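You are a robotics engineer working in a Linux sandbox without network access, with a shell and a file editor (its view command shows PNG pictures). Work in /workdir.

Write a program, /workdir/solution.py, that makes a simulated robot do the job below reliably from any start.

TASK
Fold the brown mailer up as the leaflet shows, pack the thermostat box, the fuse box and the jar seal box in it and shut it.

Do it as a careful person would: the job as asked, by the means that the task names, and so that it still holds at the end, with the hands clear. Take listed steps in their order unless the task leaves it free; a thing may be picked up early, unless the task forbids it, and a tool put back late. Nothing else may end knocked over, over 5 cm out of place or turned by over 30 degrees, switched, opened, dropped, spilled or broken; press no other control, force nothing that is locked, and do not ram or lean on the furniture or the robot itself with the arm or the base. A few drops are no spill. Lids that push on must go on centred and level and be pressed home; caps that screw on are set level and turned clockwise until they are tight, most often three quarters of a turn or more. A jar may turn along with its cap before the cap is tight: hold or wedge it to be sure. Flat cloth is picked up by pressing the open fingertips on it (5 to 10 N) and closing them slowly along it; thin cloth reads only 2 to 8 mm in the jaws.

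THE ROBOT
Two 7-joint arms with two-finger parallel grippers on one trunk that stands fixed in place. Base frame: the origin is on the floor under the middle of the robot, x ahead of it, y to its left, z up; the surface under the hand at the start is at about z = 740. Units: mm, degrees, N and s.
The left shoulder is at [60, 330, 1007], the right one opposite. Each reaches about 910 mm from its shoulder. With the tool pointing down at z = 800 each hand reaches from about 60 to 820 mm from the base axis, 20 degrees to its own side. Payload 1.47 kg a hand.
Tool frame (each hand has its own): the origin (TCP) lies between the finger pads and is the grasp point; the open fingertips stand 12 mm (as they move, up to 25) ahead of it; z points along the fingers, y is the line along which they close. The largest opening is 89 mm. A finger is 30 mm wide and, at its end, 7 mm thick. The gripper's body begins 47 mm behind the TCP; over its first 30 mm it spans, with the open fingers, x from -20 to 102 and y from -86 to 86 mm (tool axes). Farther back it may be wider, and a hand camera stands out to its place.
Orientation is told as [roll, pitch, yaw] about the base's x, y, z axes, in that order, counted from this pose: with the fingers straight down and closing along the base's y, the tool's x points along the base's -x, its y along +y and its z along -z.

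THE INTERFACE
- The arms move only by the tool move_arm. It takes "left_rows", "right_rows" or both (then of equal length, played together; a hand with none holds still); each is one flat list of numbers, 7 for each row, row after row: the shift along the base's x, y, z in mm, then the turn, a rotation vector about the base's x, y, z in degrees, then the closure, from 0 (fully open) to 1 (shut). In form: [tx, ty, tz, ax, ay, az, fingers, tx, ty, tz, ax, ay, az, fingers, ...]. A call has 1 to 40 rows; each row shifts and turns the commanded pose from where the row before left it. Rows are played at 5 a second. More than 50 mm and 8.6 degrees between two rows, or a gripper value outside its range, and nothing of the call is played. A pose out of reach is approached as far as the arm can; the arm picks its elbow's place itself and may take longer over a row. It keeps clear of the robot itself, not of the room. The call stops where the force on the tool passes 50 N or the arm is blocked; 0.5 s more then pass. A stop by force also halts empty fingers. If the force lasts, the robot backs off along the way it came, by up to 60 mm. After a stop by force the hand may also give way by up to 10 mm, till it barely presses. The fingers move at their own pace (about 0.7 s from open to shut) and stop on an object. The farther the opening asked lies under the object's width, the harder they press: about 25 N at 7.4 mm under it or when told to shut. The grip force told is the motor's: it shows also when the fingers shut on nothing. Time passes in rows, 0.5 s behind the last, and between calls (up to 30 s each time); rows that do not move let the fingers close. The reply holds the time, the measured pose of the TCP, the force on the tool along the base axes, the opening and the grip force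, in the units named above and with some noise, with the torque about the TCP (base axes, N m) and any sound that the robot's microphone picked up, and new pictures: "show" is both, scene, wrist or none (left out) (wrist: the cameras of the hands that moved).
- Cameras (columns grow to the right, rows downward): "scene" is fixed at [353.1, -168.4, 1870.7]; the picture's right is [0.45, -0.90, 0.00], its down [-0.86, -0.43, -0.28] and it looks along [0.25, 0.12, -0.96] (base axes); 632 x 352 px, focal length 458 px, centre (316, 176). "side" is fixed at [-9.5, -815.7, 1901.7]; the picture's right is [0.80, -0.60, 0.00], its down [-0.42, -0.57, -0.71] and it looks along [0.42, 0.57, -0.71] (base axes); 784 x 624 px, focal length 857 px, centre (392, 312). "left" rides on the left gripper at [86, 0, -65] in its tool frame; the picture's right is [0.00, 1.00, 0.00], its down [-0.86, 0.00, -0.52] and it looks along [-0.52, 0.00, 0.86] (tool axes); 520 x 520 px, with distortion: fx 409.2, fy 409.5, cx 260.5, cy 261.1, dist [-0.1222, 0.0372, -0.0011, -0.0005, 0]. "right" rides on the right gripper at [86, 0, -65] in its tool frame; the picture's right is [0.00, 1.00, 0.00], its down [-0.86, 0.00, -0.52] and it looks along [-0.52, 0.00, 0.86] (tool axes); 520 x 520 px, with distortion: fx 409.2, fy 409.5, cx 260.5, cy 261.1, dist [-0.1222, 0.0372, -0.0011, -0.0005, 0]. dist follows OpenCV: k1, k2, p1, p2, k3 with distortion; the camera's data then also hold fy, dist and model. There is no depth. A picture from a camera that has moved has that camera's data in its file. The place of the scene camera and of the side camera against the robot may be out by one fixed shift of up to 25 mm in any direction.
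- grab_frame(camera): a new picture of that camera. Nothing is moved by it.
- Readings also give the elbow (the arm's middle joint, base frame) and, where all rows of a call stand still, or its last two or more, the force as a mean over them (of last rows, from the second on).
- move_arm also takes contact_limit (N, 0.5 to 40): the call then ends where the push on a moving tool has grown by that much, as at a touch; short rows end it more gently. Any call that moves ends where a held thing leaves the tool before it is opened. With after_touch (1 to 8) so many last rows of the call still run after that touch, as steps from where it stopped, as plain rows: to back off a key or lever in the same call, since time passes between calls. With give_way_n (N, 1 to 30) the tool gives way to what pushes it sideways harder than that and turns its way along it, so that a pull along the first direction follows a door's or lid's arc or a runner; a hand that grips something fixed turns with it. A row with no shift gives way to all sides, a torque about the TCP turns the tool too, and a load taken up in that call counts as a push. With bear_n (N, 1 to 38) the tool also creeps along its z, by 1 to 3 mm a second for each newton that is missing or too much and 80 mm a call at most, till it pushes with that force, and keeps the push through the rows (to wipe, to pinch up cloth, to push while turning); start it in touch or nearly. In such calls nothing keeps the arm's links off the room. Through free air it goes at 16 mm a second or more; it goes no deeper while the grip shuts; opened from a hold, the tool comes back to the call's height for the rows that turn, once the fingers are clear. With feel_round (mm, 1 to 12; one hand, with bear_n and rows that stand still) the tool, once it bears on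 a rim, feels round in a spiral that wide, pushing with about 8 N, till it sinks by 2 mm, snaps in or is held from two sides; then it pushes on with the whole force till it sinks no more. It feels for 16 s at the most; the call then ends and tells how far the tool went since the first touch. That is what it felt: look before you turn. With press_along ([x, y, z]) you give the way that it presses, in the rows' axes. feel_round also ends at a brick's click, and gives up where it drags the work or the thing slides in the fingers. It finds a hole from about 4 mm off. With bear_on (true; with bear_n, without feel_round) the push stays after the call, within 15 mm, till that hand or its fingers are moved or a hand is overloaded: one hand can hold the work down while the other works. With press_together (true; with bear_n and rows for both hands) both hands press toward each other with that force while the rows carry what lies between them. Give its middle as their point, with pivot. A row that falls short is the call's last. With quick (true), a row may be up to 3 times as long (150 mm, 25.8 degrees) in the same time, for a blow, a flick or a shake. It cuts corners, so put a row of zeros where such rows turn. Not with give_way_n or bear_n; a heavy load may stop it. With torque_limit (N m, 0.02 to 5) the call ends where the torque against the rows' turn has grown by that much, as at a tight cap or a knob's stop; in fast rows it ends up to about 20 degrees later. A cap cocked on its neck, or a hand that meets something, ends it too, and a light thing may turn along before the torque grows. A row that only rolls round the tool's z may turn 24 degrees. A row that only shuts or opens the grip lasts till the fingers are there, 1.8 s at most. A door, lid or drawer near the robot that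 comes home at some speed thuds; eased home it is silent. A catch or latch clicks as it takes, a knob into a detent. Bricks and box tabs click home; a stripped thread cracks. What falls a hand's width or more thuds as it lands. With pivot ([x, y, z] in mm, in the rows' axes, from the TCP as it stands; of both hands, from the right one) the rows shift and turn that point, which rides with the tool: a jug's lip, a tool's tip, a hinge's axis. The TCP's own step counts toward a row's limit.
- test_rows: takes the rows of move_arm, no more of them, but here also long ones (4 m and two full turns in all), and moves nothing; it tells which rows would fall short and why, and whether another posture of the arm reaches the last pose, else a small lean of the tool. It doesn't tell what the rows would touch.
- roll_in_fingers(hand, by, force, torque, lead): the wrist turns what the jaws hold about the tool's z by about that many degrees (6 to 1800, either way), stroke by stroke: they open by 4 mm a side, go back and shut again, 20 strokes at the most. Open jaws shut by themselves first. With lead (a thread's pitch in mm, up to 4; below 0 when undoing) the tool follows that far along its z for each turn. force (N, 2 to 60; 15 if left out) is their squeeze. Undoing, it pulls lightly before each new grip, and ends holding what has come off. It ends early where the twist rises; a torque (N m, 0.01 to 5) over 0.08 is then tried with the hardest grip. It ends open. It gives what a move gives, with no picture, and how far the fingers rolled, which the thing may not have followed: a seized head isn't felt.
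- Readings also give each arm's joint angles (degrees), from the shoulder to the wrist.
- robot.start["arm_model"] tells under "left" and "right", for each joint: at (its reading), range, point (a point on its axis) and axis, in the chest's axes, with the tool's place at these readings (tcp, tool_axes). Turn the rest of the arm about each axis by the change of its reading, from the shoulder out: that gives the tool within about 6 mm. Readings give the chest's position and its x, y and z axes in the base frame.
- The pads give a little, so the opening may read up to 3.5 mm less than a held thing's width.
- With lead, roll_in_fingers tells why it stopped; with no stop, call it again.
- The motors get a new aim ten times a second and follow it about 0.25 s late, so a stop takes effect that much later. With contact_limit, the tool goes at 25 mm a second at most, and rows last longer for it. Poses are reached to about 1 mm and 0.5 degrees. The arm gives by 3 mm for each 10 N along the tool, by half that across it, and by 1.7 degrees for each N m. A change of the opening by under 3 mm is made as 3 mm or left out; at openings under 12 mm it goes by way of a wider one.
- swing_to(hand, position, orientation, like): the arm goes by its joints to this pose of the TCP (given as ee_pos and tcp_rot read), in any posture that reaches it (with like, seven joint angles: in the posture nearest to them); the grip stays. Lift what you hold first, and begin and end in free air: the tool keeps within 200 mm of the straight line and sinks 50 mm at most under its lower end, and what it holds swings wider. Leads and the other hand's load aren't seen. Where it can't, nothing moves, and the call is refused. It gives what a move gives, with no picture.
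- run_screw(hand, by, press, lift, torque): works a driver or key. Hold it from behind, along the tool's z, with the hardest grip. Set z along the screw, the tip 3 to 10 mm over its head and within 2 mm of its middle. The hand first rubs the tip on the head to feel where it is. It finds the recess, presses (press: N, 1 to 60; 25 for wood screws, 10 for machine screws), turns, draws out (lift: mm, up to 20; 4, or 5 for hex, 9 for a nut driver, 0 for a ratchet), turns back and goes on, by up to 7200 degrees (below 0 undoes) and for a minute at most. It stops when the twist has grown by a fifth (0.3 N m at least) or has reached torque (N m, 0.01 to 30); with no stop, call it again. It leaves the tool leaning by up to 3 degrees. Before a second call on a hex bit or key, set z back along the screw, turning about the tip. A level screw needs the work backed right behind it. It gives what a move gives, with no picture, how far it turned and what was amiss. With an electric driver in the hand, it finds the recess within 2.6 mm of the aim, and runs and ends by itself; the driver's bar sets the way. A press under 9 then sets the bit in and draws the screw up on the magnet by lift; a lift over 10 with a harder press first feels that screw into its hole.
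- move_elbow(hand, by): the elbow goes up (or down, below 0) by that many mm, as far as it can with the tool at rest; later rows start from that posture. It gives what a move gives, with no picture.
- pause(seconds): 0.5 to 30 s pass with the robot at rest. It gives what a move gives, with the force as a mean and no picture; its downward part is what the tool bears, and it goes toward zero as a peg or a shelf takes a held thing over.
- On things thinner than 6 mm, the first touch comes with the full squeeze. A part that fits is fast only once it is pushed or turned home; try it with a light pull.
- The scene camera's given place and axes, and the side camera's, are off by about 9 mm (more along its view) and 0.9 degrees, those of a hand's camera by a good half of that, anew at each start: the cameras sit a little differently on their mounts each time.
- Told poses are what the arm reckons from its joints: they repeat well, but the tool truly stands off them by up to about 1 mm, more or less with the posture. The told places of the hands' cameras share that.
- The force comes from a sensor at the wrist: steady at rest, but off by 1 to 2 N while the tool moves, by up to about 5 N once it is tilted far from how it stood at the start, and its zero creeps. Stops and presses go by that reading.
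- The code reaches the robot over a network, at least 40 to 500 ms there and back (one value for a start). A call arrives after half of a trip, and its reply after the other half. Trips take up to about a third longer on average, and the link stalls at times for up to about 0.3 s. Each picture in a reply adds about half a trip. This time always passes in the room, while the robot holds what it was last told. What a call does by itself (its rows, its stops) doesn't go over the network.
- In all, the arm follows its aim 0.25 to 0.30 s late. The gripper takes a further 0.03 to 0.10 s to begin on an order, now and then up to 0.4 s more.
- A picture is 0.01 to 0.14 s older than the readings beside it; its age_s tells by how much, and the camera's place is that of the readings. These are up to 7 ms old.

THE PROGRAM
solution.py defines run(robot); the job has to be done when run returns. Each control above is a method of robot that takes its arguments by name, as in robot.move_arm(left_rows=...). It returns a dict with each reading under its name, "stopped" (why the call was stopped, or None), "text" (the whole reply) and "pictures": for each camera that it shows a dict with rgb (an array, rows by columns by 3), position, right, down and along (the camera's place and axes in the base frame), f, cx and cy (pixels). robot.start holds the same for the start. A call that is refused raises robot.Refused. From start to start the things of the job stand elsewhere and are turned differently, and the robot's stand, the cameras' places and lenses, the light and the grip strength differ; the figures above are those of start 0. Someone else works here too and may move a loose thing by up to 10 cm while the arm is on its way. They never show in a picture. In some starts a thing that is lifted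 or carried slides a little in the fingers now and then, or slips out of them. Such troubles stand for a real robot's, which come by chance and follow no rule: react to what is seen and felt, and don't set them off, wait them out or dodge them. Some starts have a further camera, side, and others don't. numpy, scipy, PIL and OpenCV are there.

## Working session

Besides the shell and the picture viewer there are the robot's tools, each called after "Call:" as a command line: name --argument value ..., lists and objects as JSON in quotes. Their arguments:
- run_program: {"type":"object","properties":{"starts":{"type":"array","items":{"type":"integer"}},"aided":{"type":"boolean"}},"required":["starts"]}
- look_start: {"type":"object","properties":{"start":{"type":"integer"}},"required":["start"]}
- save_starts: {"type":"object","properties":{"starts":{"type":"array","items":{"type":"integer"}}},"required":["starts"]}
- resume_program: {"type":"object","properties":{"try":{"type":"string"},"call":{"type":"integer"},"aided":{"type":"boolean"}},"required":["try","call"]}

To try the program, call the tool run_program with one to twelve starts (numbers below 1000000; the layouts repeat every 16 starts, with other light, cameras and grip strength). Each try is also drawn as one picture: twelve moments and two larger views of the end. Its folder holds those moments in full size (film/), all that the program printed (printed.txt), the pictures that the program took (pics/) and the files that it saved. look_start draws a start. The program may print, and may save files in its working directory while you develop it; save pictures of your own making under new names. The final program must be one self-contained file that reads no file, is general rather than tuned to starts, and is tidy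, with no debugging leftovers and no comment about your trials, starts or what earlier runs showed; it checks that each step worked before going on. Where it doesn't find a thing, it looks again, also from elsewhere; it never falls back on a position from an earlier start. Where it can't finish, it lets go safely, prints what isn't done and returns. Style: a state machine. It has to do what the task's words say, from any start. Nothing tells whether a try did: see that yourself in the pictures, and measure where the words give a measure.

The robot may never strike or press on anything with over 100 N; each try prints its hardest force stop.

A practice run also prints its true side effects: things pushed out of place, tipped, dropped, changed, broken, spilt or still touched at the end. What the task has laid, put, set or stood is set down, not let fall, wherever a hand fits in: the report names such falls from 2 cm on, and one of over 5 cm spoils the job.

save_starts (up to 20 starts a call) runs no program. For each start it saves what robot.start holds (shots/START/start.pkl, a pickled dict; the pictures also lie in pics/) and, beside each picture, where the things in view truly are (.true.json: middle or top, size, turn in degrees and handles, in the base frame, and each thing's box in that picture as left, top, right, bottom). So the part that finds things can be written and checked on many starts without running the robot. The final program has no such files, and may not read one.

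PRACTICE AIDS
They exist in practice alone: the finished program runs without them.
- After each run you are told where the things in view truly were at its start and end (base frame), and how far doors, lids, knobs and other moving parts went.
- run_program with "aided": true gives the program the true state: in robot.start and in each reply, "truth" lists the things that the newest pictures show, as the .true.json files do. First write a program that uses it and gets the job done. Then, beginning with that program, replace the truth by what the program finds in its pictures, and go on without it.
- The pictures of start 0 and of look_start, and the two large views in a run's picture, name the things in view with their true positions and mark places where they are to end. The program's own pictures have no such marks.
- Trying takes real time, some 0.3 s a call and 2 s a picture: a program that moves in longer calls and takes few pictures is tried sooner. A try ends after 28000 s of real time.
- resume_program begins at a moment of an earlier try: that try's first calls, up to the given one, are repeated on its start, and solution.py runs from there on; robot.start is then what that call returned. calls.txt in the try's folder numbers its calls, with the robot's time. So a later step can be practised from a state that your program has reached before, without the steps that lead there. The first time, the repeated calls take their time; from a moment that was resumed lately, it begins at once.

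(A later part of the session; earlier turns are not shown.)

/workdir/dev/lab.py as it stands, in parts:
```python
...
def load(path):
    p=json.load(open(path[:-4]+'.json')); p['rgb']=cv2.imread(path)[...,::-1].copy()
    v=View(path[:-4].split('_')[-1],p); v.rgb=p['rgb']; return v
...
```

```bash
cd /workdir && cat src/f_pack.py src/g_lid.py src/h_states.py
```

```text
# ---------------------------------------------------------------------------------- packing

Grip = namedtuple('Grip', 'name pose lean width across')


def tips_meet(pose, points):
    """Whether any of the points lies between the fingertips or under them."""
    x, y, _ = np.abs((points - pose.tip) @ pose.axes).T
    return bool(np.any((x < 18) & (y < pose.gap / 2 + 11)))


def grip_height(lean):
    """How high over a small box's foot the middle of the fingertips takes it."""
    return 5 + 15 * cos_sin(lean)[1]


class Packing(Moves):
    """Bring the small boxes into the tray with the right hand."""

    def foot(self, box):
        return self.rig.frame.from_base(frame_of(box).origin)

    def view_from_above(self, place):
        """The right hand's view of a place, taken from over the mailer's height."""
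        toward = azimuth(self.rig.frame.from_base(self.right.shoulder) - place)
        self.right.wander(looking_at(place, upright(toward, toward, 28), 385), 240)
        self.right.unwind()
        return self.eyes.view('right')

    def find_boxes(self, names):
        view = self.view_from_above(self.rig.frame.from_base(self.eyes.board.middle))
        return {name: self.eyes.spot(name, view) or self.search_box(name) for name in names}

    def search_box(self, name):
        """Look for a small box with the scene camera, and along the way to the tray."""
        self.park(self.right)
        scene = self.eyes.view('scene')
        self.eyes.find_board(scene)
        box = self.eyes.spot(name, scene)
        for place in ([self.foot(box)] if box else []) + [vec(0, -240, 0), vec(0, 0, 0)]:
            box = self.eyes.spot(name, self.view_from_above(place))
            if box:
                return box
        raise StepFailed(f'the {name} was not found')

    def in_tray(self, box):
        u, v, _ = self.foot(box)
        return abs(u) < 47 and abs(v) < 85

    def rim(self, model, state):
        return self.rig.frame.from_base(np.vstack(model.placed(state)[0]))

    def grips(self, name, box, across):
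        """Grips across a small box or by its ends, the more upright ones first."""
        kind, foot = ITEMS[name], self.foot(box)
        width = kind.width if across else kind.length
        outward = azimuth(foot - self.rig.frame.from_base(self.right.shoulder))
        yaw = outward + wrap(box['heading'] - self.rig.frame.heading + 90 * (not across) - outward, 180)
        for spin, lean in [(0, 12), (0, 18), (180, 10), (0, 25)] + [(0, 32), (0, 38)] * (not across):
            axes = upright(yaw + spin, yaw + spin + 180, lean)
            pose = Pose(foot + grip_height(lean) * W, axes, min(width + 16, FULL_GAP))
            yield Grip(name, pose, lean, width, across)

    def choose_grip(self, boxes):
        """A free grip in reach, across the nearest box that has one, or else by a box's ends."""
        hand, mailer = self.right, self.rim(MAILER, self.eyes.state)
        names = sorted(boxes, key=lambda name: np.linalg.norm(frame_of(boxes[name]).origin - hand.shoulder))
        for across, name in itertools.product((True, False), names):
            others = [self.rim(BOXES[other], boxes[other]) for other in names if other != name]
            for grip in self.grips(name, boxes[name], across):
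                above = shifted(grip.pose, 60 * W)
                if any(tips_meet(grip.pose, points) for points in others) or meets(grip.pose, mailer):
                    continue
                spare = 9 * unit(above.tip - self.rig.frame.from_base(hand.shoulder))
                if not meets(above, mailer) and hand.reaches(hand.way_to(shifted(above, spare), 90)
                                                             + [shifted(grip.pose, spare)]):
                    return grip
        raise StepFailed('no small box can be taken')

    def pick(self, grip, box):
        """Take a small box. Returns whether it was still there to be taken."""
        hand = self.right
        hand.travel(shifted(grip.pose, 60 * W), 90)
        seen = self.eyes.refine(grip.name, box, self.eyes.view('right'))
        if not seen or np.linalg.norm(self.foot(seen) - self.foot(box)) > 7:
            return False
        pose = shifted(grip.pose, (self.foot(seen) - self.foot(box)) * (U + V))
        hand.move(shifted(pose, 60 * W), shifted(pose, 22 * W), hold=2)
        if not hand.touch(-22 * W, 5.0, step=4.0):
            hand.move(pose._replace(gap=grip.width - 5), hold=3)
            self.note('gripped', hand)  # DEV
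            if abs(hand.opening - grip.width) < 3.5:
                hand.holds = grip.width
                hand.shift(32 * W, step=10)
                return True
            hand.set_gap(pose.gap)
        hand.lift_off(60 * W)
        return False

    def set_down(self, at):
        """Lower what the right hand holds until it rests, there or higher up, and let go."""
        hand = self.right
        hand.tare()
        landed = hand.touch(at.tip - 10 * W - hand.pose.tip, 3.0, step=2.5)
        self.note('down', hand)  # DEV
        require(landed and abs(hand.opening - hand.holds) < 3.5, 'the small box was not set down')
        width, hand.holds = hand.holds, 0
        hand.set_gap(width + 5)
        hand.lift_off(80 * W)

    def bring_nearer(self, lean, others):
        """Set the held box down on the board's nearest free place."""
        hand, board = self.right, self.eyes.board
        spots = Frame(*board.middle, board.heading).to_base([(k, 0, 0) for k in np.arange(-90, 91, 10.0)])
        free = [spot for spot in spots if all(np.linalg.norm(spot - other) > 70 for other in others)]
        spot = min(free, key=lambda place: np.linalg.norm(place - hand.shoulder))
        at = hand.pose._replace(tip=self.rig.frame.from_base(spot) + grip_height(lean) * W)
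        hand.travel(shifted(at, 32 * W))
        self.set_down(at)

    def put_in(self, name, lean):
        """Carry the held box low over the table, lift it over the side wall and set it down."""
        hand = self.right
        aside = vec(-30, -255, max(hand.pose.tip[2], 50))
        hand.move(hand.pose._replace(tip=aside), step=30)
        hand.travel(Pose(aside, upright(0, 180, lean), hand.gap))
        require(self.eyes.locate(self.left), 'the mailer is not where it was')
        at = Pose(vec(3, ITEMS[name].slot, CARD + grip_height(lean)), upright(0, 180, lean), hand.gap)
        over = shifted(at, 72 * W)
        beside = over._replace(tip=vec(-10, -140, over.tip[2]))
        hand.move(at._replace(tip=vec(-20, -160, aside[2])), beside, over, step=30, hold=1)
        self.note('over', hand)  # DEV
        self.set_down(at)
        hand.move(*[hand.pose._replace(tip=vec(u, v, 100)) for u, v, _ in (beside.tip, aside)])


# ---------------------------------------------------------------------------------- the lid

def on_lid(fold, behind, lean, gap):
    """The pose with the rear finger's tip on the lid, so far behind the tuck flap's hinge."""
    point = panel_point('lid', {'back': 90, 'lid': fold}, 202.5 - behind, 0, -CARD / 2)
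    return pad_on(point, upright(90, 180, lean), gap, -U)


class Closing(Moves):
    """Bend the lid's flaps and lead them into the tray."""

    def lid_folds(self, **others):
        return {'back': self.eyes.fold('back'), 'lid': self.eyes.fold('lid'), **others}

    def crease_tuck(self, hand):
        """Pinch the end of the tuck flap and roll it round its hinge."""
        def grip(fold, gap=0.0):
            folds = self.lid_folds(tuck=fold)
            axes = turn(W, hand.side * 72) @ upright(180 + 90 * hand.side, 0, 90)
            return Pose(panel_point('tuck', folds, 228, hand.side * 56), panel_pose('tuck', folds)[0] @ axes, gap)

        first = self.eyes.fold('tuck')
        hand.travel(drawn_back(grip(first, 46.0), 60), 190)
        hand.move(grip(first, 46.0), step=12)
        self.pinch(hand, grip(first))
        hand.move(*[grip(fold) for fold in np.linspace(first, 125, 21)], hold=2)
        hand.move(*[grip(fold) for fold in np.arange(117, 70, -7.5)], hold=1)
        self.release(hand, 24.0, 95.0)
        self.eyes.state['tuck'] = 66.0

    def fold_wing(self, hand):
        """Sweep a wing round its hinge with the shut fingers, then squeeze it to the lid."""
        folds = self.lid_folds()
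        axes = turn(V, 90 - folds['back'] - folds['lid']) @ upright(hand.side * 90, hand.side * 90, 75)

        def at(inward, outward, gap):
            return pad_on(panel_point('lid', folds, 161, hand.side * (81 + outward), inward), axes, gap, U)

        sweep = (-12, 34), (10, 30), (26, 19), (32, 3), (30, -12), (22, -26)
        hand.travel(at(-34, 85, 0.0), 130)
        hand.move(at(-34, 34, 0.0), step=15)
        hand.move(*[at(*place, 0.0) for place in sweep], step=7, hold=1)
        hand.move(at(30, 0, 0.0), at(28, 32, 0.0), at(28, 32, 56.0), step=12, hold=2)
        hand.move(at(30, 0, 56.0), at(28, -24, 56.0), step=7)
        hand.move(at(9, -24, 10.5), step=4, hold=3)
        self.note('wing squeezed', hand)  # DEV
        hand.move(at(26, -24, 50.0), step=6, hold=1)
        hand.move(at(26, 8, 50.0), at(20, 70, 50.0), step=15)
        self.eyes.state['wing', hand.side] = 88.0

    def lead_lid_in(self, hand):
        """Take the lid and the bent tuck flap between the fingertips and lead the flap in."""
        def wedge(lid):
            lean = min(lid, np.interp(lid, [steepest, 66], [min(steepest, 48), 22]))
            halves = np.radians([lid - lean, 53 - lid + lean])
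            depth = 31 * np.cos(halves[1])
            gap = np.sum(depth * np.tan(halves) + CARD / 2 / np.cos(halves))
            return on_lid(lid, depth / np.cos(halves[0]), lean, gap)

        first = min(self.eyes.fold('lid') + self.eyes.fold('back') - 90, 58)
        steepest = max(first, 10)
        closed = wedge(first)
        wide = shifted(closed._replace(gap=54.0), -2 * U)
        self.approach(hand, drawn_back(wide, 55), 230)
        hand.move(drawn_back(wide, -10), step=6)
        hand.move(on_lid(first, 27, min(first, 48), 14.0), step=4, hold=3)
        self.note('tuck squeezed', hand)  # DEV
        hand.move(on_lid(first, 24, min(first, 48), 30.0), closed, step=4, hold=2)
        hand.move(*[wedge(lid) for lid in np.linspace(first, 66, 25)[1:]], hold=1)
        self.note('66', hand, True)  # DEV
        hand.move(*[on_lid(67, 40, lean, gap) for lean, gap in ((16, 46), (8, 54), (0, 64))], hold=1)

    def press_lid(self, hand):
        """Press the lid home with one fingertip, and feel that it goes all the way down."""
        hand.move(*[on_lid(lid, 40, 0, 64.0) for lid in np.linspace(67, 88, 9)], step=5, hold=1)
        hand.bear(-W, 16.0, hold=10)
        self.note('lid pressed', hand, True)  # DEV
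        height = hand.measured.tip[2]
        hand.lift_off(60 * W)
        self.eyes.state.update({'lid': 90.0, 'tuck': 90.0})
        require(height < 62, 'the lid does not go down')


# ---------------------------------------------------------------------------------- the job

class Job(Folding, Packing, Closing):
    """The state machine. Each state does one step, checks it and names the state to follow."""

    def __init__(self, robot):
        super().__init__(robot)
        self.packed = set()

    def run(self, state='survey'):
        tries, failed = Counter(), False
        while state != 'done':
            tries[state, len(self.packed)] += 1
            if tries[state, len(self.packed)] > (7 if state == 'pack' else 4):
                self.back_off()
                print(f"Not done: {state.replace('_', ' ')} and the steps after it.")
                return
            try:
                self.note('STATE ' + state)  # DEV
                if failed and state != 'survey':
                    self.look(self.left, self.right, unsure=self.at_stake(state))
                state, failed = getattr(self, state)(), False
            except (StepFailed, self.rig.robot.Refused) as trouble:
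                print(f"{state.replace('_', ' ')}: {trouble}")
                failed = True
                self.back_off()
        print('The mailer is folded, packed and shut.')

    def at_stake(self, state):
        """For each part that a state folds, the sets of folds that it may have."""
        side = LEFT if 'left' in state else RIGHT
        if state.endswith('_side'):
            return [[{(part, side): fold for part, fold in zip(SIDE_PARTS, folds)} for folds in SIDE_FOLDS]]
        if state.endswith('_ears'):
            return [[{('back ear', side): fold} for fold in (-60, -45, -30, -15, 0, 20, 45, 85)]]
        names = {'front_wall': ['front'], 'back_wall': ['back', ('wing', LEFT)], 'tuck': ['tuck'],
                 'wing': [('wing', side)], 'shut': ['lid', 'tuck']}
        return [[{name: fold} for fold in np.arange(-10, 101, 5.0)]
                for word, its in names.items() if word in state for name in its]

    def back_off(self):
        """Let go of everything and take both hands out of the way."""
        for hand in (self.right, self.left):
            try:
                hand.take_measured_pose()
                if hand.holds and abs(hand.opening - hand.holds) < 4:
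                    hand.touch(-hand.pose.tip[2] * W, 3.0, step=3.0)
                hand.holds = 0
                hand.try_move(hand.pose._replace(gap=min(hand.opening + 20, FULL_GAP)), hold=1)
                hand.try_move(drawn_back(hand.pose, 70), step=15)
                self.park(hand)
            except (StepFailed, self.rig.robot.Refused) as trouble:
                print(f'backing off: {trouble}')
        self.holding.clear()

    def check(self, state, *hands):
        """Look at the folds that a state has changed."""
        self.look(*hands, unsure=self.at_stake(state))

    def stands(self, name, angle=UPRIGHT):
        return self.eyes.fold(name) > angle

    def survey(self):
        eyes = self.eyes
        if not eyes.find_blank(eyes.view('scene')):
            self.park(self.left)
            self.park(self.right)
            if not eyes.find_blank(eyes.view('scene')):
                self.left.wander(looking_at(vec(30, 0, 0), upright(60), 520), 230)
                require(eyes.find_blank(eyes.view('left')), 'the blank was not found')
        views = []
        for hand, rolls, lean in ((self.left, (40, 120, 200), 15), (self.right, (285, 185, 85), 25)):
            target = vec(50, hand.side * 60, 0)
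            outward = azimuth(target - self.rig.frame.from_base(hand.shoulder))
            for roll in rolls:
                hand.wander(looking_at(target, upright(outward + roll, outward + 180, lean), 340), 150)
                views.append(eyes.view(hand.name))
            self.park(hand)
        eyes.calibrate(views + [eyes.view('scene')])
        if not eyes.board:
            eyes.find_board(self.view_from_above(self.rig.frame.from_base(vec(eyes.edge + 200, -170, TABLE))))
        require(eyes.board, 'the board with the small boxes was not found')
        return 'slide_to_edge'

    def slide_to_edge(self):
        for within in (6, 6, 9):
            if self.lies_at(*self.edge_place(), within):
                break
            self.drag(self.left, *self.edge_place())
            self.look(self.left)
        require(self.lies_at(*self.edge_place(), 12), "the blank does not follow to the table's edge")
        return 'front_wall'

    def front_wall(self):
        if not self.stands('front'):
            self.look(self.left, self.right)
            self.approach(self.left, Pose(vec(22, 35, 25), upright(180, 90, 30), 0.0), 60)
            self.pin(self.left)
            if not self.lies_at(*self.edge_place(), 14):
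                self.left.lift_off(70 * W)
                return 'slide_to_edge'
            self.crease_front_wall(self.right)
            self.check('front_wall', self.right)
            require(self.stands('front'), 'the front wall has sprung back')
            self.hold_front_wall(self.right)
            self.left.lift_off(70 * W)
            self.left.travel(Pose(vec(100, 200, 100), upright(180), 50.0))
        return 'back_wall'

    def back_wall(self):
        if not self.stands('back', 80):
            self.hand_over(self.right)
            self.carry(self.right, *self.creasing_place())
            self.look(self.left)
            self.crease_back_wall(self.left, self.right)
            self.check('back_wall', self.left, self.right)
            require(self.stands('back', 80), 'the back wall has sprung back')
        return 'right_ears'

    def ears(self, hand):
        holder = self.other(hand)
        self.hand_over(holder)
        self.carry(holder, *(self.folding_place() if hand is self.left else self.folding_place(3, 18)))
        self.check(hand.name + '_ears', hand)
        for end in ('back', 'front'):
            if not self.stands((end + ' ear', hand.side), 55):
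                self.fold_ear(hand, end)
        self.check(hand.name + '_ears', hand)
        require(self.stands(('back ear', hand.side), 55), 'the back ear has sprung back')

    def right_ears(self):
        self.ears(self.right)
        return 'left_ears'

    def left_ears(self):
        self.ears(self.left)
        return 'left_side'

    def side(self, hand):
        holder = self.other(hand)
        if self.holding.get(holder) != 'front':
            self.hand_over(holder)
            self.carry(holder, *self.folding_place())
        self.look(hand)
        if not self.stands(('outer', hand.side), 82):
            if not self.stands(('outer', holder.side), 82):
                self.right_back_wall(hand)
            self.roll_side_wall(hand, holder)
        self.lock_side_wall(hand)
        self.check(hand.name + '_side', hand)
        require(self.stands(('outer', hand.side), 82), 'the side wall has sprung back')

    def left_side(self):
        self.side(self.left)
        return 'right_side'

    def right_side(self):
        self.side(self.right)
        return 'slide_to_boxes'

    def slide_to_boxes(self):
        self.hand_over(self.left)
        self.carry(self.left, *self.packing_place())
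        self.let_go(self.left)
        self.look(self.left, self.right)
        return 'pack'

    def pack(self):
        """Put one small box into the tray, or first to a place where it can be taken across."""
        boxes = self.find_boxes([name for name in ITEMS if name not in self.packed])
        self.packed |= {name for name, box in boxes.items() if self.in_tray(box)}
        waiting = {name: box for name, box in boxes.items() if name not in self.packed}
        if waiting:
            grip = self.choose_grip(waiting)
            if not self.pick(grip, waiting.pop(grip.name)):
                print(f'pack: the {grip.name} is not where it was seen')
            elif grip.across:
                self.put_in(grip.name, grip.lean)
                self.packed.add(grip.name)
            else:
                self.bring_nearer(grip.lean, [frame_of(box).origin for box in waiting.values()])
        return 'pack' if len(self.packed) < len(ITEMS) else 'tuck'

    def tuck(self):
        if not self.stands('tuck', 50):
            self.hold_side_wall(self.left)
            self.look(self.right)
            self.crease_tuck(self.right)
            self.check('tuck', self.right)
            require(self.stands('tuck', 50), 'the tuck flap has sprung back')
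        return 'right_wing'

    def wing(self, hand):
        if not self.stands(('wing', hand.side), 78):
            self.hold_side_wall(self.other(hand))
            self.let_go(hand)
            self.look(hand)
            self.fold_wing(hand)
            self.check(hand.name + '_wing', hand)
            require(self.stands(('wing', hand.side), 78), 'the wing has sprung back')

    def right_wing(self):
        self.wing(self.right)
        return 'left_wing'

    def left_wing(self):
        self.wing(self.left)
        return 'shut'

    def shut(self):
        self.let_go(self.right)
        self.look(self.left, self.right)
        if self.stands('lid', 70):
            self.left.travel(on_lid(60, 40, 0, 64.0), 130)
        else:
            self.lead_lid_in(self.left)
        self.press_lid(self.left)
        self.check('shut', self.left, self.right)
        require(self.stands('lid', 76), 'the lid does not stay shut')
        return 'done'


def run(robot):
    Job(robot).run()
```

```bash
cd /workdir && cat dev/joints.py; cat dev/harness.py | head -80; python3 - <<'E'
import pickle,numpy as np
np.set_printoptions(precision=1,suppress=True,linewidth=200)
s=pickle.load(open('shots/0/start.pkl','rb'))
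for h in ('left','right'):
    m=s['arm_model'][h]
    print(h,m.keys())
    for k in m: print(k,np.array(m[k]).tolist())
E
```

```text
import sys,pickle,glob,numpy as np
np.set_printoptions(precision=0,suppress=True,linewidth=200)
log=pickle.load(open(glob.glob(f'/workdir/runs/{sys.argv[1]}*/log.pkl')[0],'rb')); last={}
for e in log:
    if e[0]=='state': print('--',e[1],end=' ')
    if e[0]=='move' and e[2][0] in sys.argv[2]:
        q=np.array(e[3])
        if e[2] not in last or np.abs(q-last[e[2]])[:3].max()>float(sys.argv[3]): print(f'#{e[1]}',e[2][0],q.astype(int).tolist(),'el',np.array(e[4]).astype(int).tolist(),'tcp',np.array(e[5]).astype(int).tolist()); last[e[2]]=q


# ================================================================= DEV ONLY
import pickle
VERBOSE=False
np.set_printoptions(precision=1, suppress=True, linewidth=220)
SHORT={'front wall':'F','back wall':'B','right front ear':'eRF','left front ear':'eLF','right back ear':'eRB','left back ear':'eLB','right outer wall':'RO','right wall top':'RT','right inner wall':'RI','left outer wall':'LO','left wall top':'LT','left inner wall':'LI','lid':'LID','tuck flap':'TK','right lid wing':'wR','left lid wing':'wL'}
KEY={'TK':'tuck','F':'front','B':'back','LID':'lid','eRF':('front ear',-1),'eLF':('front ear',1),'eRB':('back ear',-1),'eLB':('back ear',1),'RO':('outer',-1),'RT':('top',-1),'RI':('inner',-1),'LO':('outer',1),'LT':('top',1),'LI':('inner',1),'wR':('wing',-1),'wL':('wing',1)}
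class Spy:
    def __init__(s,robot): s.r=robot; s.T={}; s.fresh={}; s.calls=0; s.pics=0; s.log=[]; s.take(robot.start)
    def __getattr__(s,k): return getattr(s.r,k)
    def take(s,r):
        for t in r.get('truth') or []: s.T[t['name']]=s.fresh[t['name']]=t
    def grab_frame(s,camera):
        r=s.r.grab_frame(camera=camera); s.take(r); s.pics+=1; s.calls+=1; return r
    def swing_to(s,**k):
        s.calls+=1; r=s.r.swing_to(**k); h=k['hand']; print('    SWING',h,f"t={r['time_s']:.0f}",np.array(k['like']),'->',np.array(r[h+'_joint angles']),np.array(r[h+'_ee_pos'])-k['position'],r['stopped'])
        s.log.append(('move',s.calls,h,r[h+'_joint angles'],r[h+'_elbow'],r[h+'_ee_pos'],0)); return r
    def test_rows(s,**k):
        s.calls+=1; return s.r.test_rows(**k)
    def move_arm(s,**k):
        s.fresh={}; s.calls+=1; r=s.r.move_arm(**k)
        s.log+=[('move',s.calls,n,r[n+'_joint angles'],r[n+'_elbow'],r[n+'_ee_pos'],len(k[n+'_rows'])//7) for n in('left','right') if n+'_rows' in k]
        if 'out of reach' in r['text']:
            h=[n for n in('left','right') if n+'_rows' in k][0]
            print(f'    REACH #{s.calls}',*[l[:260] for l in r['text'].split('\n') if 'reach' in l],np.array(r[h+'_ee_pos']),np.array(r[h+'_joint angles']))
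        return r
    def folds(s): return {SHORT[n[13:]]:t['now'] for n,t in s.fresh.items() if n[13:] in SHORT and 'now' in t}
def _note(self,tag,hand=None,show=False):
    r=self.rig.reply; snd=self.rig.sounds[self.heard:]; self.heard=len(self.rig.sounds); spy=self.rig.robot
    if tag.startswith('STATE'): spy.log.append(('state',tag[6:],spy.calls,dict(self.eyes.state),dict(self.eyes.table),self.eyes.edge,self.eyes.board and tuple(self.eyes.board),{h.name:w for h,w in self.holding.items()},set(self.packed))); dump(spy)
    print(f"{tag} t={r['time_s']:.0f} #{spy.calls}",*([hand.name[0],hand.measured.tip,'F',hand.force,'gap',hand.opening] if hand else []),snd or '')
    if show and spy.T:
        [spy.grab_frame(c) for c in (show if isinstance(show,tuple) else ('scene',))]; m=spy.fresh.get('brown mailer')
        print('      true',m and (m['centre'],m['yaw']+90),' '.join(f'{k}={v:.0f}' for k,v in sorted(spy.folds().items()) if abs(v)>2))
Moves.note=_note; Moves.heard=0
def dump(spy): pickle.dump(spy.log,open('log.pkl','wb'))
_view,_follow,_spot,_refine,_calibrate=Eyes.view,Eyes.follow,Eyes.spot,Eyes.refine,Eyes.calibrate
def view(self,camera):
    v=_view(self,camera); v.index=self.rig.robot.pics; self.rig.robot.log.append(('view',v.index,camera,np.packbits(v.hidden))); return v
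def report(self,tag):
    spy=self.rig.robot; s=self.state; m=spy.fresh.get('brown mailer'); tf=spy.folds()
    place=np.array([s['x'],s['y'],s['heading']])
    err='' if not m else np.array([s['x']-m['centre'][0],s['y']-m['centre'][1],wrap(s['heading']-m['yaw']-90)])
    fo=' '.join(f"{k}={s.get(n,0):.0f}"+(f"/{tf[k]:.0f}" if k in tf and abs(tf[k]-s.get(n,0))>3.5 else '') for k,n in KEY.items() if (k in tf and abs(tf[k]-s.get(n,0))>3.5) or (n in self.asked))
    print('   ',tag,place,'err',err,f'{self.share:.2f}',fo)
def follow(self,sights,unsure=()):
    f=self.rig.frame; spy=self.rig.robot; self.asked={n for g in unsure for n in g[0]}
    spy.log.append(('follow',[v.index for v,_ in sights],{**self.state,'x':f.origin[0],'y':f.origin[1],'heading':f.heading},unsure,dict(spy.fresh),dict(self.table)))
    ok=_follow(self,sights,unsure); report(self,f"{'see' if ok else 'LOST'} p{sights[0][0].index} "+''.join(v.camera[0] for v,_ in sights)); return ok
def calibrate(self,views):
    _calibrate(self,views); self.share=0; self.asked={}; report(self,'calib'); print('    edge',round(self.edge,1),self.board and np.array([*self.board.middle[:2],*self.board[1:]]))
def item(f):
    def g(self,name,*a):
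        b=f(self,name,*a); t=self.rig.robot.fresh.get(name)
        self.rig.robot.log.append((f.__name__,name,a[-1].index,dict(a[0]) if len(a)>1 else dict(self.state),t,dict(self.table)))
        print('   ',f.__name__,name,f'p{a[-1].index}',b and np.array([b[k] for k in('x','y','z','heading')]),f'{self.share:.2f}',b and t and np.array([b['x']-t['centre'][0],b['y']-t['centre'][1],wrap(b['heading']-t['yaw'],180)])); return b
    return g
Eyes.view,Eyes.follow,Eyes.spot,Eyes.refine,Eyes.calibrate=view,follow,item(_spot),item(_refine),calibrate
def run(robot):
    spy=Spy(robot); job=Job(spy); state='survey'
    if RESUME:
        _,state,spy.calls,job.eyes.state,job.eyes.table,job.eyes.edge,board,holding,job.packed=pickle.loads(RESUME)
        job.eyes.board=board and Patch(*board); job.eyes.keep(job.eyes.state); job.holding={getattr(job,h):w for h,w in holding.items()}
        for h in job.holding: h.gap=0.; h.take_measured_pose()
    import io,contextlib,traceback
    out=io.StringIO()
    try:
        with contextlib.redirect_stdout(out): job.run(state)
    except Exception: out.write('CRASH '+traceback.format_exc()[-900:])
    dump(spy); open('full.txt','w').write(out.getvalue())
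    lines=out.getvalue().split('\n')
    print('\n'.join(l[:200] for l in lines if l and (VERBOSE or re.match(r'[a-z ]+: |Not done|The mailer|CRASH|  File|\w+Error|    (REACH|LOST)',l))))
left dict_keys(['at', 'range', 'point', 'axis', 'slides', 'tcp', 'tool_axes'])
at [39.55, -13.72, -13.87, 121.78, -3.44, 71.56, -152.84]
range [[-175.0, 175.0], [-116.0, 118.0], [-175.0, 175.0], [-3.0, 181.0], [-175.0, 175.0], [-95.0, 178.0], [-175.0, 175.0]]
point [[60.0, 330.0, 0.0], [60.0, 330.0, 0.0], [6.4, 374.3, 284.6], [52.6, 352.4, 296.7], [365.6, 197.1, 261.9], [365.6, 197.1, 261.9], [433.3, 162.4, 165.0]]
axis [[0.0, 0.0, -1.0], [0.6368, 0.771, 0.0], [0.1829, -0.151, -0.9715], [0.4386, 0.8969, -0.0569], [-0.8443, 0.4329, 0.3159], [0.4563, 0.8898, 0.0001], [-0.0004, 0.0001, 1.0]]
slides [False, False, False, False, False, False, False]
tcp [433.4, 162.4, 15.2]
tool_axes [[-1.0, -0.0002, -0.0004], [-0.0002, 1.0, -0.0001], [0.0004, -0.0001, -1.0]]
right dict_keys(['at', 'range', 'point', 'axis', 'slides', 'tcp', 'tool_axes'])
at [-57.32, -15.3, 7.04, 122.19, 1.88, 73.01, 128.9]
range [[-175.0, 175.0], [-116.0, 118.0], [-175.0, 175.0], [-3.0, 181.0], [-175.0, 175.0], [-95.0, 178.0], [-175.0, 175.0]]
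point [[60.0, -330.0, 0.0], [60.0, -330.0, 0.0], [18.2, -264.9, 282.6], [50.8, -303.7, 296.4], [272.8, -574.6, 270.4], [272.8, -574.6, 270.4], [320.5, -633.8, 173.4]]
axis [[0.0, 0.0, 1.0], [0.8417, 0.5399, 0.0], [-0.1425, 0.2222, 0.9645], [0.7715, 0.6354, -0.0324], [0.6007, -0.7442, -0.2921], [0.7779, 0.6283, -0.0011], [-0.0008, -0.0008, -1.0]]
slides [False, False, False, False, False, False, False]
tcp [320.4, -633.9, 23.6]
tool_axes [[-1.0, -0.0006, 0.0008], [-0.0006, 1.0, -0.0008], [-0.0008, -0.0008, -1.0]]
```

```bash
cd /workdir && cat > dev/j2.py <<'E'
import sys,pickle,glob,numpy as np
log=pickle.load(open(glob.glob(f'/workdir/runs/{sys.argv[1]}*/log.pkl')[0],'rb')); on=False; n=0
for e in log:
    if e[0]=='state':
        on=e[1] in sys.argv[3].split(',')
        if on: print('--',e[1])
    if on and e[0]=='move' and e[2][0] in sys.argv[2]:
        n+=1
        if n<=int(sys.argv[4]): print(f'#{e[1]}',e[2][0],*np.array(e[3]).astype(int),'|',*np.array(e[5]).astype(int),'r',e[6])
E
python3 dev/j2.py 085_start8 l left_side 34
```

```text
-- left_side
#170 l -13 59 -24 57 56 111 -140 | 622 418 864 r 14
#171 l 0 49 -23 74 59 100 -138 | 629 299 863 r 4
#172 l 4 41 -26 89 58 97 -143 | 586 288 864 r 7
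#174 l 0 50 -23 72 59 101 -137 | 633 301 863 r 5
#175 l -13 59 -25 56 57 112 -140 | 623 418 864 r 3
#177 l 8 26 -47 135 85 71 -77 | 479 450 792 r 29
#179 l 10 27 -42 137 92 68 -79 | 489 412 769 r 8
#181 l 34 4 -30 143 107 18 -74 | 519 297 830 r 40
#182 l 48 22 -26 130 123 -10 -85 | 519 285 793 r 12
#183 l 46 21 -25 130 123 -10 -85 | 519 287 793 r 4
#184 l 51 19 -34 134 125 0 -87 | 518 291 793 r 4
#185 l 45 23 -22 129 120 -15 -83 | 519 287 792 r 5
#187 l 42 24 -19 127 120 -17 -84 | 520 287 791 r 3
#188 l 37 14 -11 130 126 -25 -92 | 494 276 839 r 2
#189 l 29 14 -8 127 131 -20 -99 | 518 286 837 r 4
#191 l 29 14 -8 127 131 -20 -99 | 518 286 836 r 2
#192 l 31 15 -9 127 129 -19 -96 | 518 286 830 r 14
#194 l 33 15 -11 128 127 -18 -93 | 518 284 828 r 6
#196 l 21 12 -1 125 136 -24 -106 | 518 286 860 r 2
#198 l -65 110 134 113 97 -94 -175 | 501 383 962 r 24
#199 l 58 -44 -75 139 0 38 -58 | 501 383 962 r 0
```

```bash
cd /workdir && for d in runs/082_* runs/085_*; do echo $d; awk '/^STATE/{s=$2} /SWING/{print "   ",s,$2,$3,$0}' $d/full.txt | sed 's/ *SWING.*->/ ->/' | cut -c1-110 | head -6; done; python3 dev/j2.py 085_start9 r survey,slide_to_edge,front_wall 14
```

```text
runs/082_start1
    front_wall right t=84 -> [ -22.1    8.6   41.9  122.7   82.2   48.1 -120.9] [ 0.5  0.3 -0.1] None
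    back_wall left t=245 -> [ -15.9    1.7  -25.2  127.    61.9   86.3 -131. ] [-0.2 -0.1  0.5] None
    back_wall right t=250 -> [  -4.9   17.3   21.3  110.    72.9   58.3 -118.5] [-0.6  0.6  0.8] None
    left_ears left t=345 -> [  -4.5    9.   -37.8  119.9   62.2   93.  -133.5] [-0.1 -0.2  0. ] None
    left_side left t=436 -> [  -1.7    9.1  -40.7  120.    62.6   93.3 -133.3] [-0.1 -0.1  0.1] None
    pack right t=637 -> [  34.6   -5.2  -24.4  135.5   86.1   51.1 -123.2] [ 0.1 -0.5 -0.1] None
runs/082_start3
    front_wall right t=75 -> [  -0.9   13.8   18.8  114.5   81.7   49.7 -119.3] [0.2 0.1 0.2] None
    back_wall left t=237 -> [   3.4   11.7  -43.8  118.1   68.7   89.8 -130.4] [0.4 0.4 0.3] None
    left_side left t=427 -> [  -5.    13.1  -35.7  115.1   65.5   92.9 -131.4] [-0.3  0.   0.5] None
    tuck right t=718 -> [ -34.2    2.8   43.   128.1   84.9   52.6 -122.7] [ 0.7  0.3 -0.2] None
    left_wing left t=803 -> [ -30.    20.9    6.   102.5   59.7   86.8 -125.8] [-0.2  0.4 -0.3] None
    shut right t=842 -> [   5.9    3.     1.7  126.8   84.6   55.5 -122.4] [0.4 0.3 0.2] None
runs/082_start4
    slide_to_edge left t=57 -> [   0.2    7.   -44.5  122.3   58.6   96.2 -135.8] [ 0.1 -0.4 -0.5] None
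    front_wall right t=68 -> [  36.9   -2.7  -16.8  133.1   87.8   50.6 -122.7] [-0.3 -0.1  0.3] None
    back_wall left t=215 -> [ -15.2    1.7  -26.1  127.2   61.4   86.7 -131.3] [ 0.2  0.6 -0.5] None
    left_ears left t=300 -> [  -4.3    9.   -37.9  119.9   62.3   93.2 -133.5] [ 0.2  0.  -0.3] None
    left_side left t=416 -> [  -2.9    9.   -39.3  119.9   62.6   93.1 -133.3] [-0.3 -0.1 -0.5] None
    left_side left t=512 -> [ 67.3 -80.9 -82.4 124.7 -18.3  60.4 -73.3] [-0.4 -0.2  0.1] None
runs/082_start5
    back_wall left t=253 -> [  -8.1    1.9  -33.5  126.9   62.    86.7 -131.7] [-0.1  0.3  0.4] None
    left_ears left t=345 -> [  -4.7    8.9  -37.5  119.8   62.2   92.9 -133.4] [-0.1  0.1  0.3] None
    left_side left t=434 -> [  -0.8    8.9  -41.7  120.    62.2   93.2 -133.4] [ 0.2 -0.1 -0.3] None
    pack right t=640 -> [-30.6   0.3  40.6 116.2  -0.3  35.1   0. ] [-0.5  0.1 -0.4] None
runs/082_start6
    front_wall right t=70 -> [  23.     1.    -4.2  129.1   86.2   53.2 -122.4] [ 0.2  0.1 -0.5] None
    back_wall left t=219 -> [ -14.6    1.   -26.9  127.5   61.    85.9 -131. ] [0.3 0.  0.4] None
    right_ears right t=245 -> [  19.4   -2.6    5.2  133.    97.2   41.5 -123.2] [0.1 0.  0.4] None
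    left_ears left t=310 -> [  -7.8    8.7  -34.3  119.6   61.9   92.6 -132.9] [ 0.4 -0.1  0.2] None
    left_side left t=394 -> [  -4.3    9.6  -37.9  119.    62.6   93.4 -133.2] [ 0.3 -0.2 -0.2] None
    pack right t=578 -> [ -5.6 -14.2  20.  130.1   9.3  35.6  -6.8] [ 0.2  0.1 -0.1] None
runs/085_start10
    slide_to_edge left t=75 -> [   2.     6.6  -46.4  122.6   58.5   95.8 -135.8] [0.5 0.4 0.1] None
    front_wall right t=114 -> [  23.5   -1.2   -3.7  131.8   88.3   51.8 -122.8] [0.1 0.2 0.2] None
    back_wall left t=291 -> [ -10.7    1.1  -32.6  127.6   60.6   87.  -131.7] [-0.1 -0.1  0.1] None
    left_ears left t=398 -> [  -5.1    9.7  -37.8  118.9   62.    93.8 -133.3] [-0.2 -0.3 -0.2] None
    left_side left t=519 -> [ 57.1 -45.2 -75.2 140.   -1.7  39.  -56.7] [ 0.   0.4 -0.1] None
    pack right t=739 -> [  92.    86.9 -110.4   92.1   86.7   98.3  175.3] [-0.2  0.1 -0.5] None
runs/085_start11
    front_wall right t=86 -> [ 24.3  26.9 -15.9 109.7 -90.2 -63.8  49.8] [ 0.  -0.2 -0.6] None
    front_wall left t=130 -> [  -0.1   12.4  -48.6  117.1   59.5  101.3 -137.2] [0.3 0.5 0.3] None
    front_wall left t=184 -> [  -3.4   11.   -45.1  118.1   58.5  100.3 -136.9] [ 0.1 -0.4  0.3] None
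runs/085_start12
    front_wall right t=75 -> [  26.6   -2.7   -6.6  133.3   88.1   51.1 -122.6] [-0.3 -0.1  0.1] None
    back_wall left t=234 -> [ -18.4    0.9  -23.   127.8   61.2   86.  -131.3] [-0.3  0.5  0.5] None
    left_ears left t=330 -> [  -5.4    9.   -36.9  119.6   61.9   93.1 -133.3] [-0.3  0.1  0.1] None
    left_side left t=434 -> [ 58.3 -44.1 -75.5 139.9   0.4  37.9 -57.9] [ 0.5 -0.3 -0.2] None
    pack right t=632 -> [  92.    85.5 -108.6   92.2   85.8   96.4  175.3] [-0.3  0.2 -0.2] None
    pack right t=635 -> [  90.6   83.8 -111.1   89.6   84.7   99.   175.2] [ 0.1 -0.3  0. ] None
runs/085_start7
    slide_to_edge left t=59 -> [   1.2    6.9  -45.4  122.4   58.9   95.9 -135.8] [ 0.2  0.2 -0.1] None
    front_wall right t=91 -> [ 176.4    1.2 -156.6  131.6   88.9   51.5 -123.2] [ 0.3 -0.1  0.1] None
    back_wall left t=239 -> [  -5.7    1.4  -35.5  127.2   61.5   86.4 -131.3] [0.5 0.  0.5] None
    left_ears left t=326 -> [  -5.4    8.9  -36.8  119.6   62.1   92.9 -133. ] [0.3 0.4 0.5] None
    left_side left t=419 -> [ -4.   19.5  36.6 122.   93.6 -45.7 -60.1] [  84.1 -114.5  -33.6] stopped (left h
    left_side left t=430 -> [ 63.6 -32.8 -58.6 117.7  -7.2  56.8 -33.9] [-0.5 -0.1  0.3] None
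runs/085_start8
    back_wall left t=234 -> [  -6.4    3.2  -35.5  125.7   62.2   87.6 -131.4] [-0.2  0.3  0.1] None
    left_ears left t=328 -> [  -5.4    8.7  -36.7  119.8   62.    92.7 -132.8] [-0.1  0.2  0.1] None
    left_side left t=430 -> [ 58.  -44.  -75.5 139.8   0.7  38.4 -58.1] [-0.2 -0.1  0.1] None
    tuck right t=704 -> [  78.5  -12.3  -65.3  136.    80.8   43.  -122.4] [-0.1 -0.3 -0.2] None
    tuck right t=736 -> [  -6.2   -5.4   15.3  135.8   87.5   54.1 -122.4] [-0.4 -0.1  0.1] None
    left_wing left t=788 -> [  -0.9   17.   -28.9  109.6   65.5   94.2 -131. ] [ 0.  -0.4 -0.4] None
runs/085_start9
    front_wall right t=65 -> [ -1.9  23.2  10.9 115.7 -96.7 -56.2  47.2] [ 0.3  0.5 -0.3] None
    front_wall left t=108 -> [  -0.4    8.8  -43.5  120.    58.8   97.5 -135.7] [ 0.4 -0.2  0.1] None
    front_wall left t=206 -> [  -0.5    8.1  -43.8  120.8   58.4   97.1 -136.2] [0.5 0.2 0.3] None
-- survey
#9 r 50 15 -4 109 -3 30 -96 | 489 123 950 r 12
#11 r 57 27 -19 87 13 41 -12 | 581 128 984 r 17
#13 r 69 21 -38 105 26 34 71 | 578 36 954 r 17
#15 r 42 -28 -61 122 -25 73 81 | 419 -539 1002 r 20
-- slide_to_edge
-- front_wall
#30 r 116 -75 -89 135 -55 16 -26 | 494 -18 995 r 34
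#31 r -1 23 10 115 -96 -56 47 | 495 -18 995 r 0
#46 r 112 39 -87 122 -91 -39 175 | 419 82 927 r 35
#47 r 111 39 -86 122 -91 -38 174 | 420 83 925 r 4
#48 r 114 41 -90 123 -91 -42 175 | 415 77 933 r 5
#49 r 114 40 -90 122 -91 -41 175 | 414 79 935 r 22
-- front_wall
#55 r 50 33 -51 114 -79 -81 48 | 496 -21 995 r 22
#73 r 113 45 -89 124 -85 -43 175 | 417 82 922 r 35
#74 r 113 45 -89 123 -86 -43 175 | 417 83 921 r 4
#75 r 117 43 -93 125 -88 -43 175 | 408 76 937 r 5
-- front_wall
-- front_wall
```

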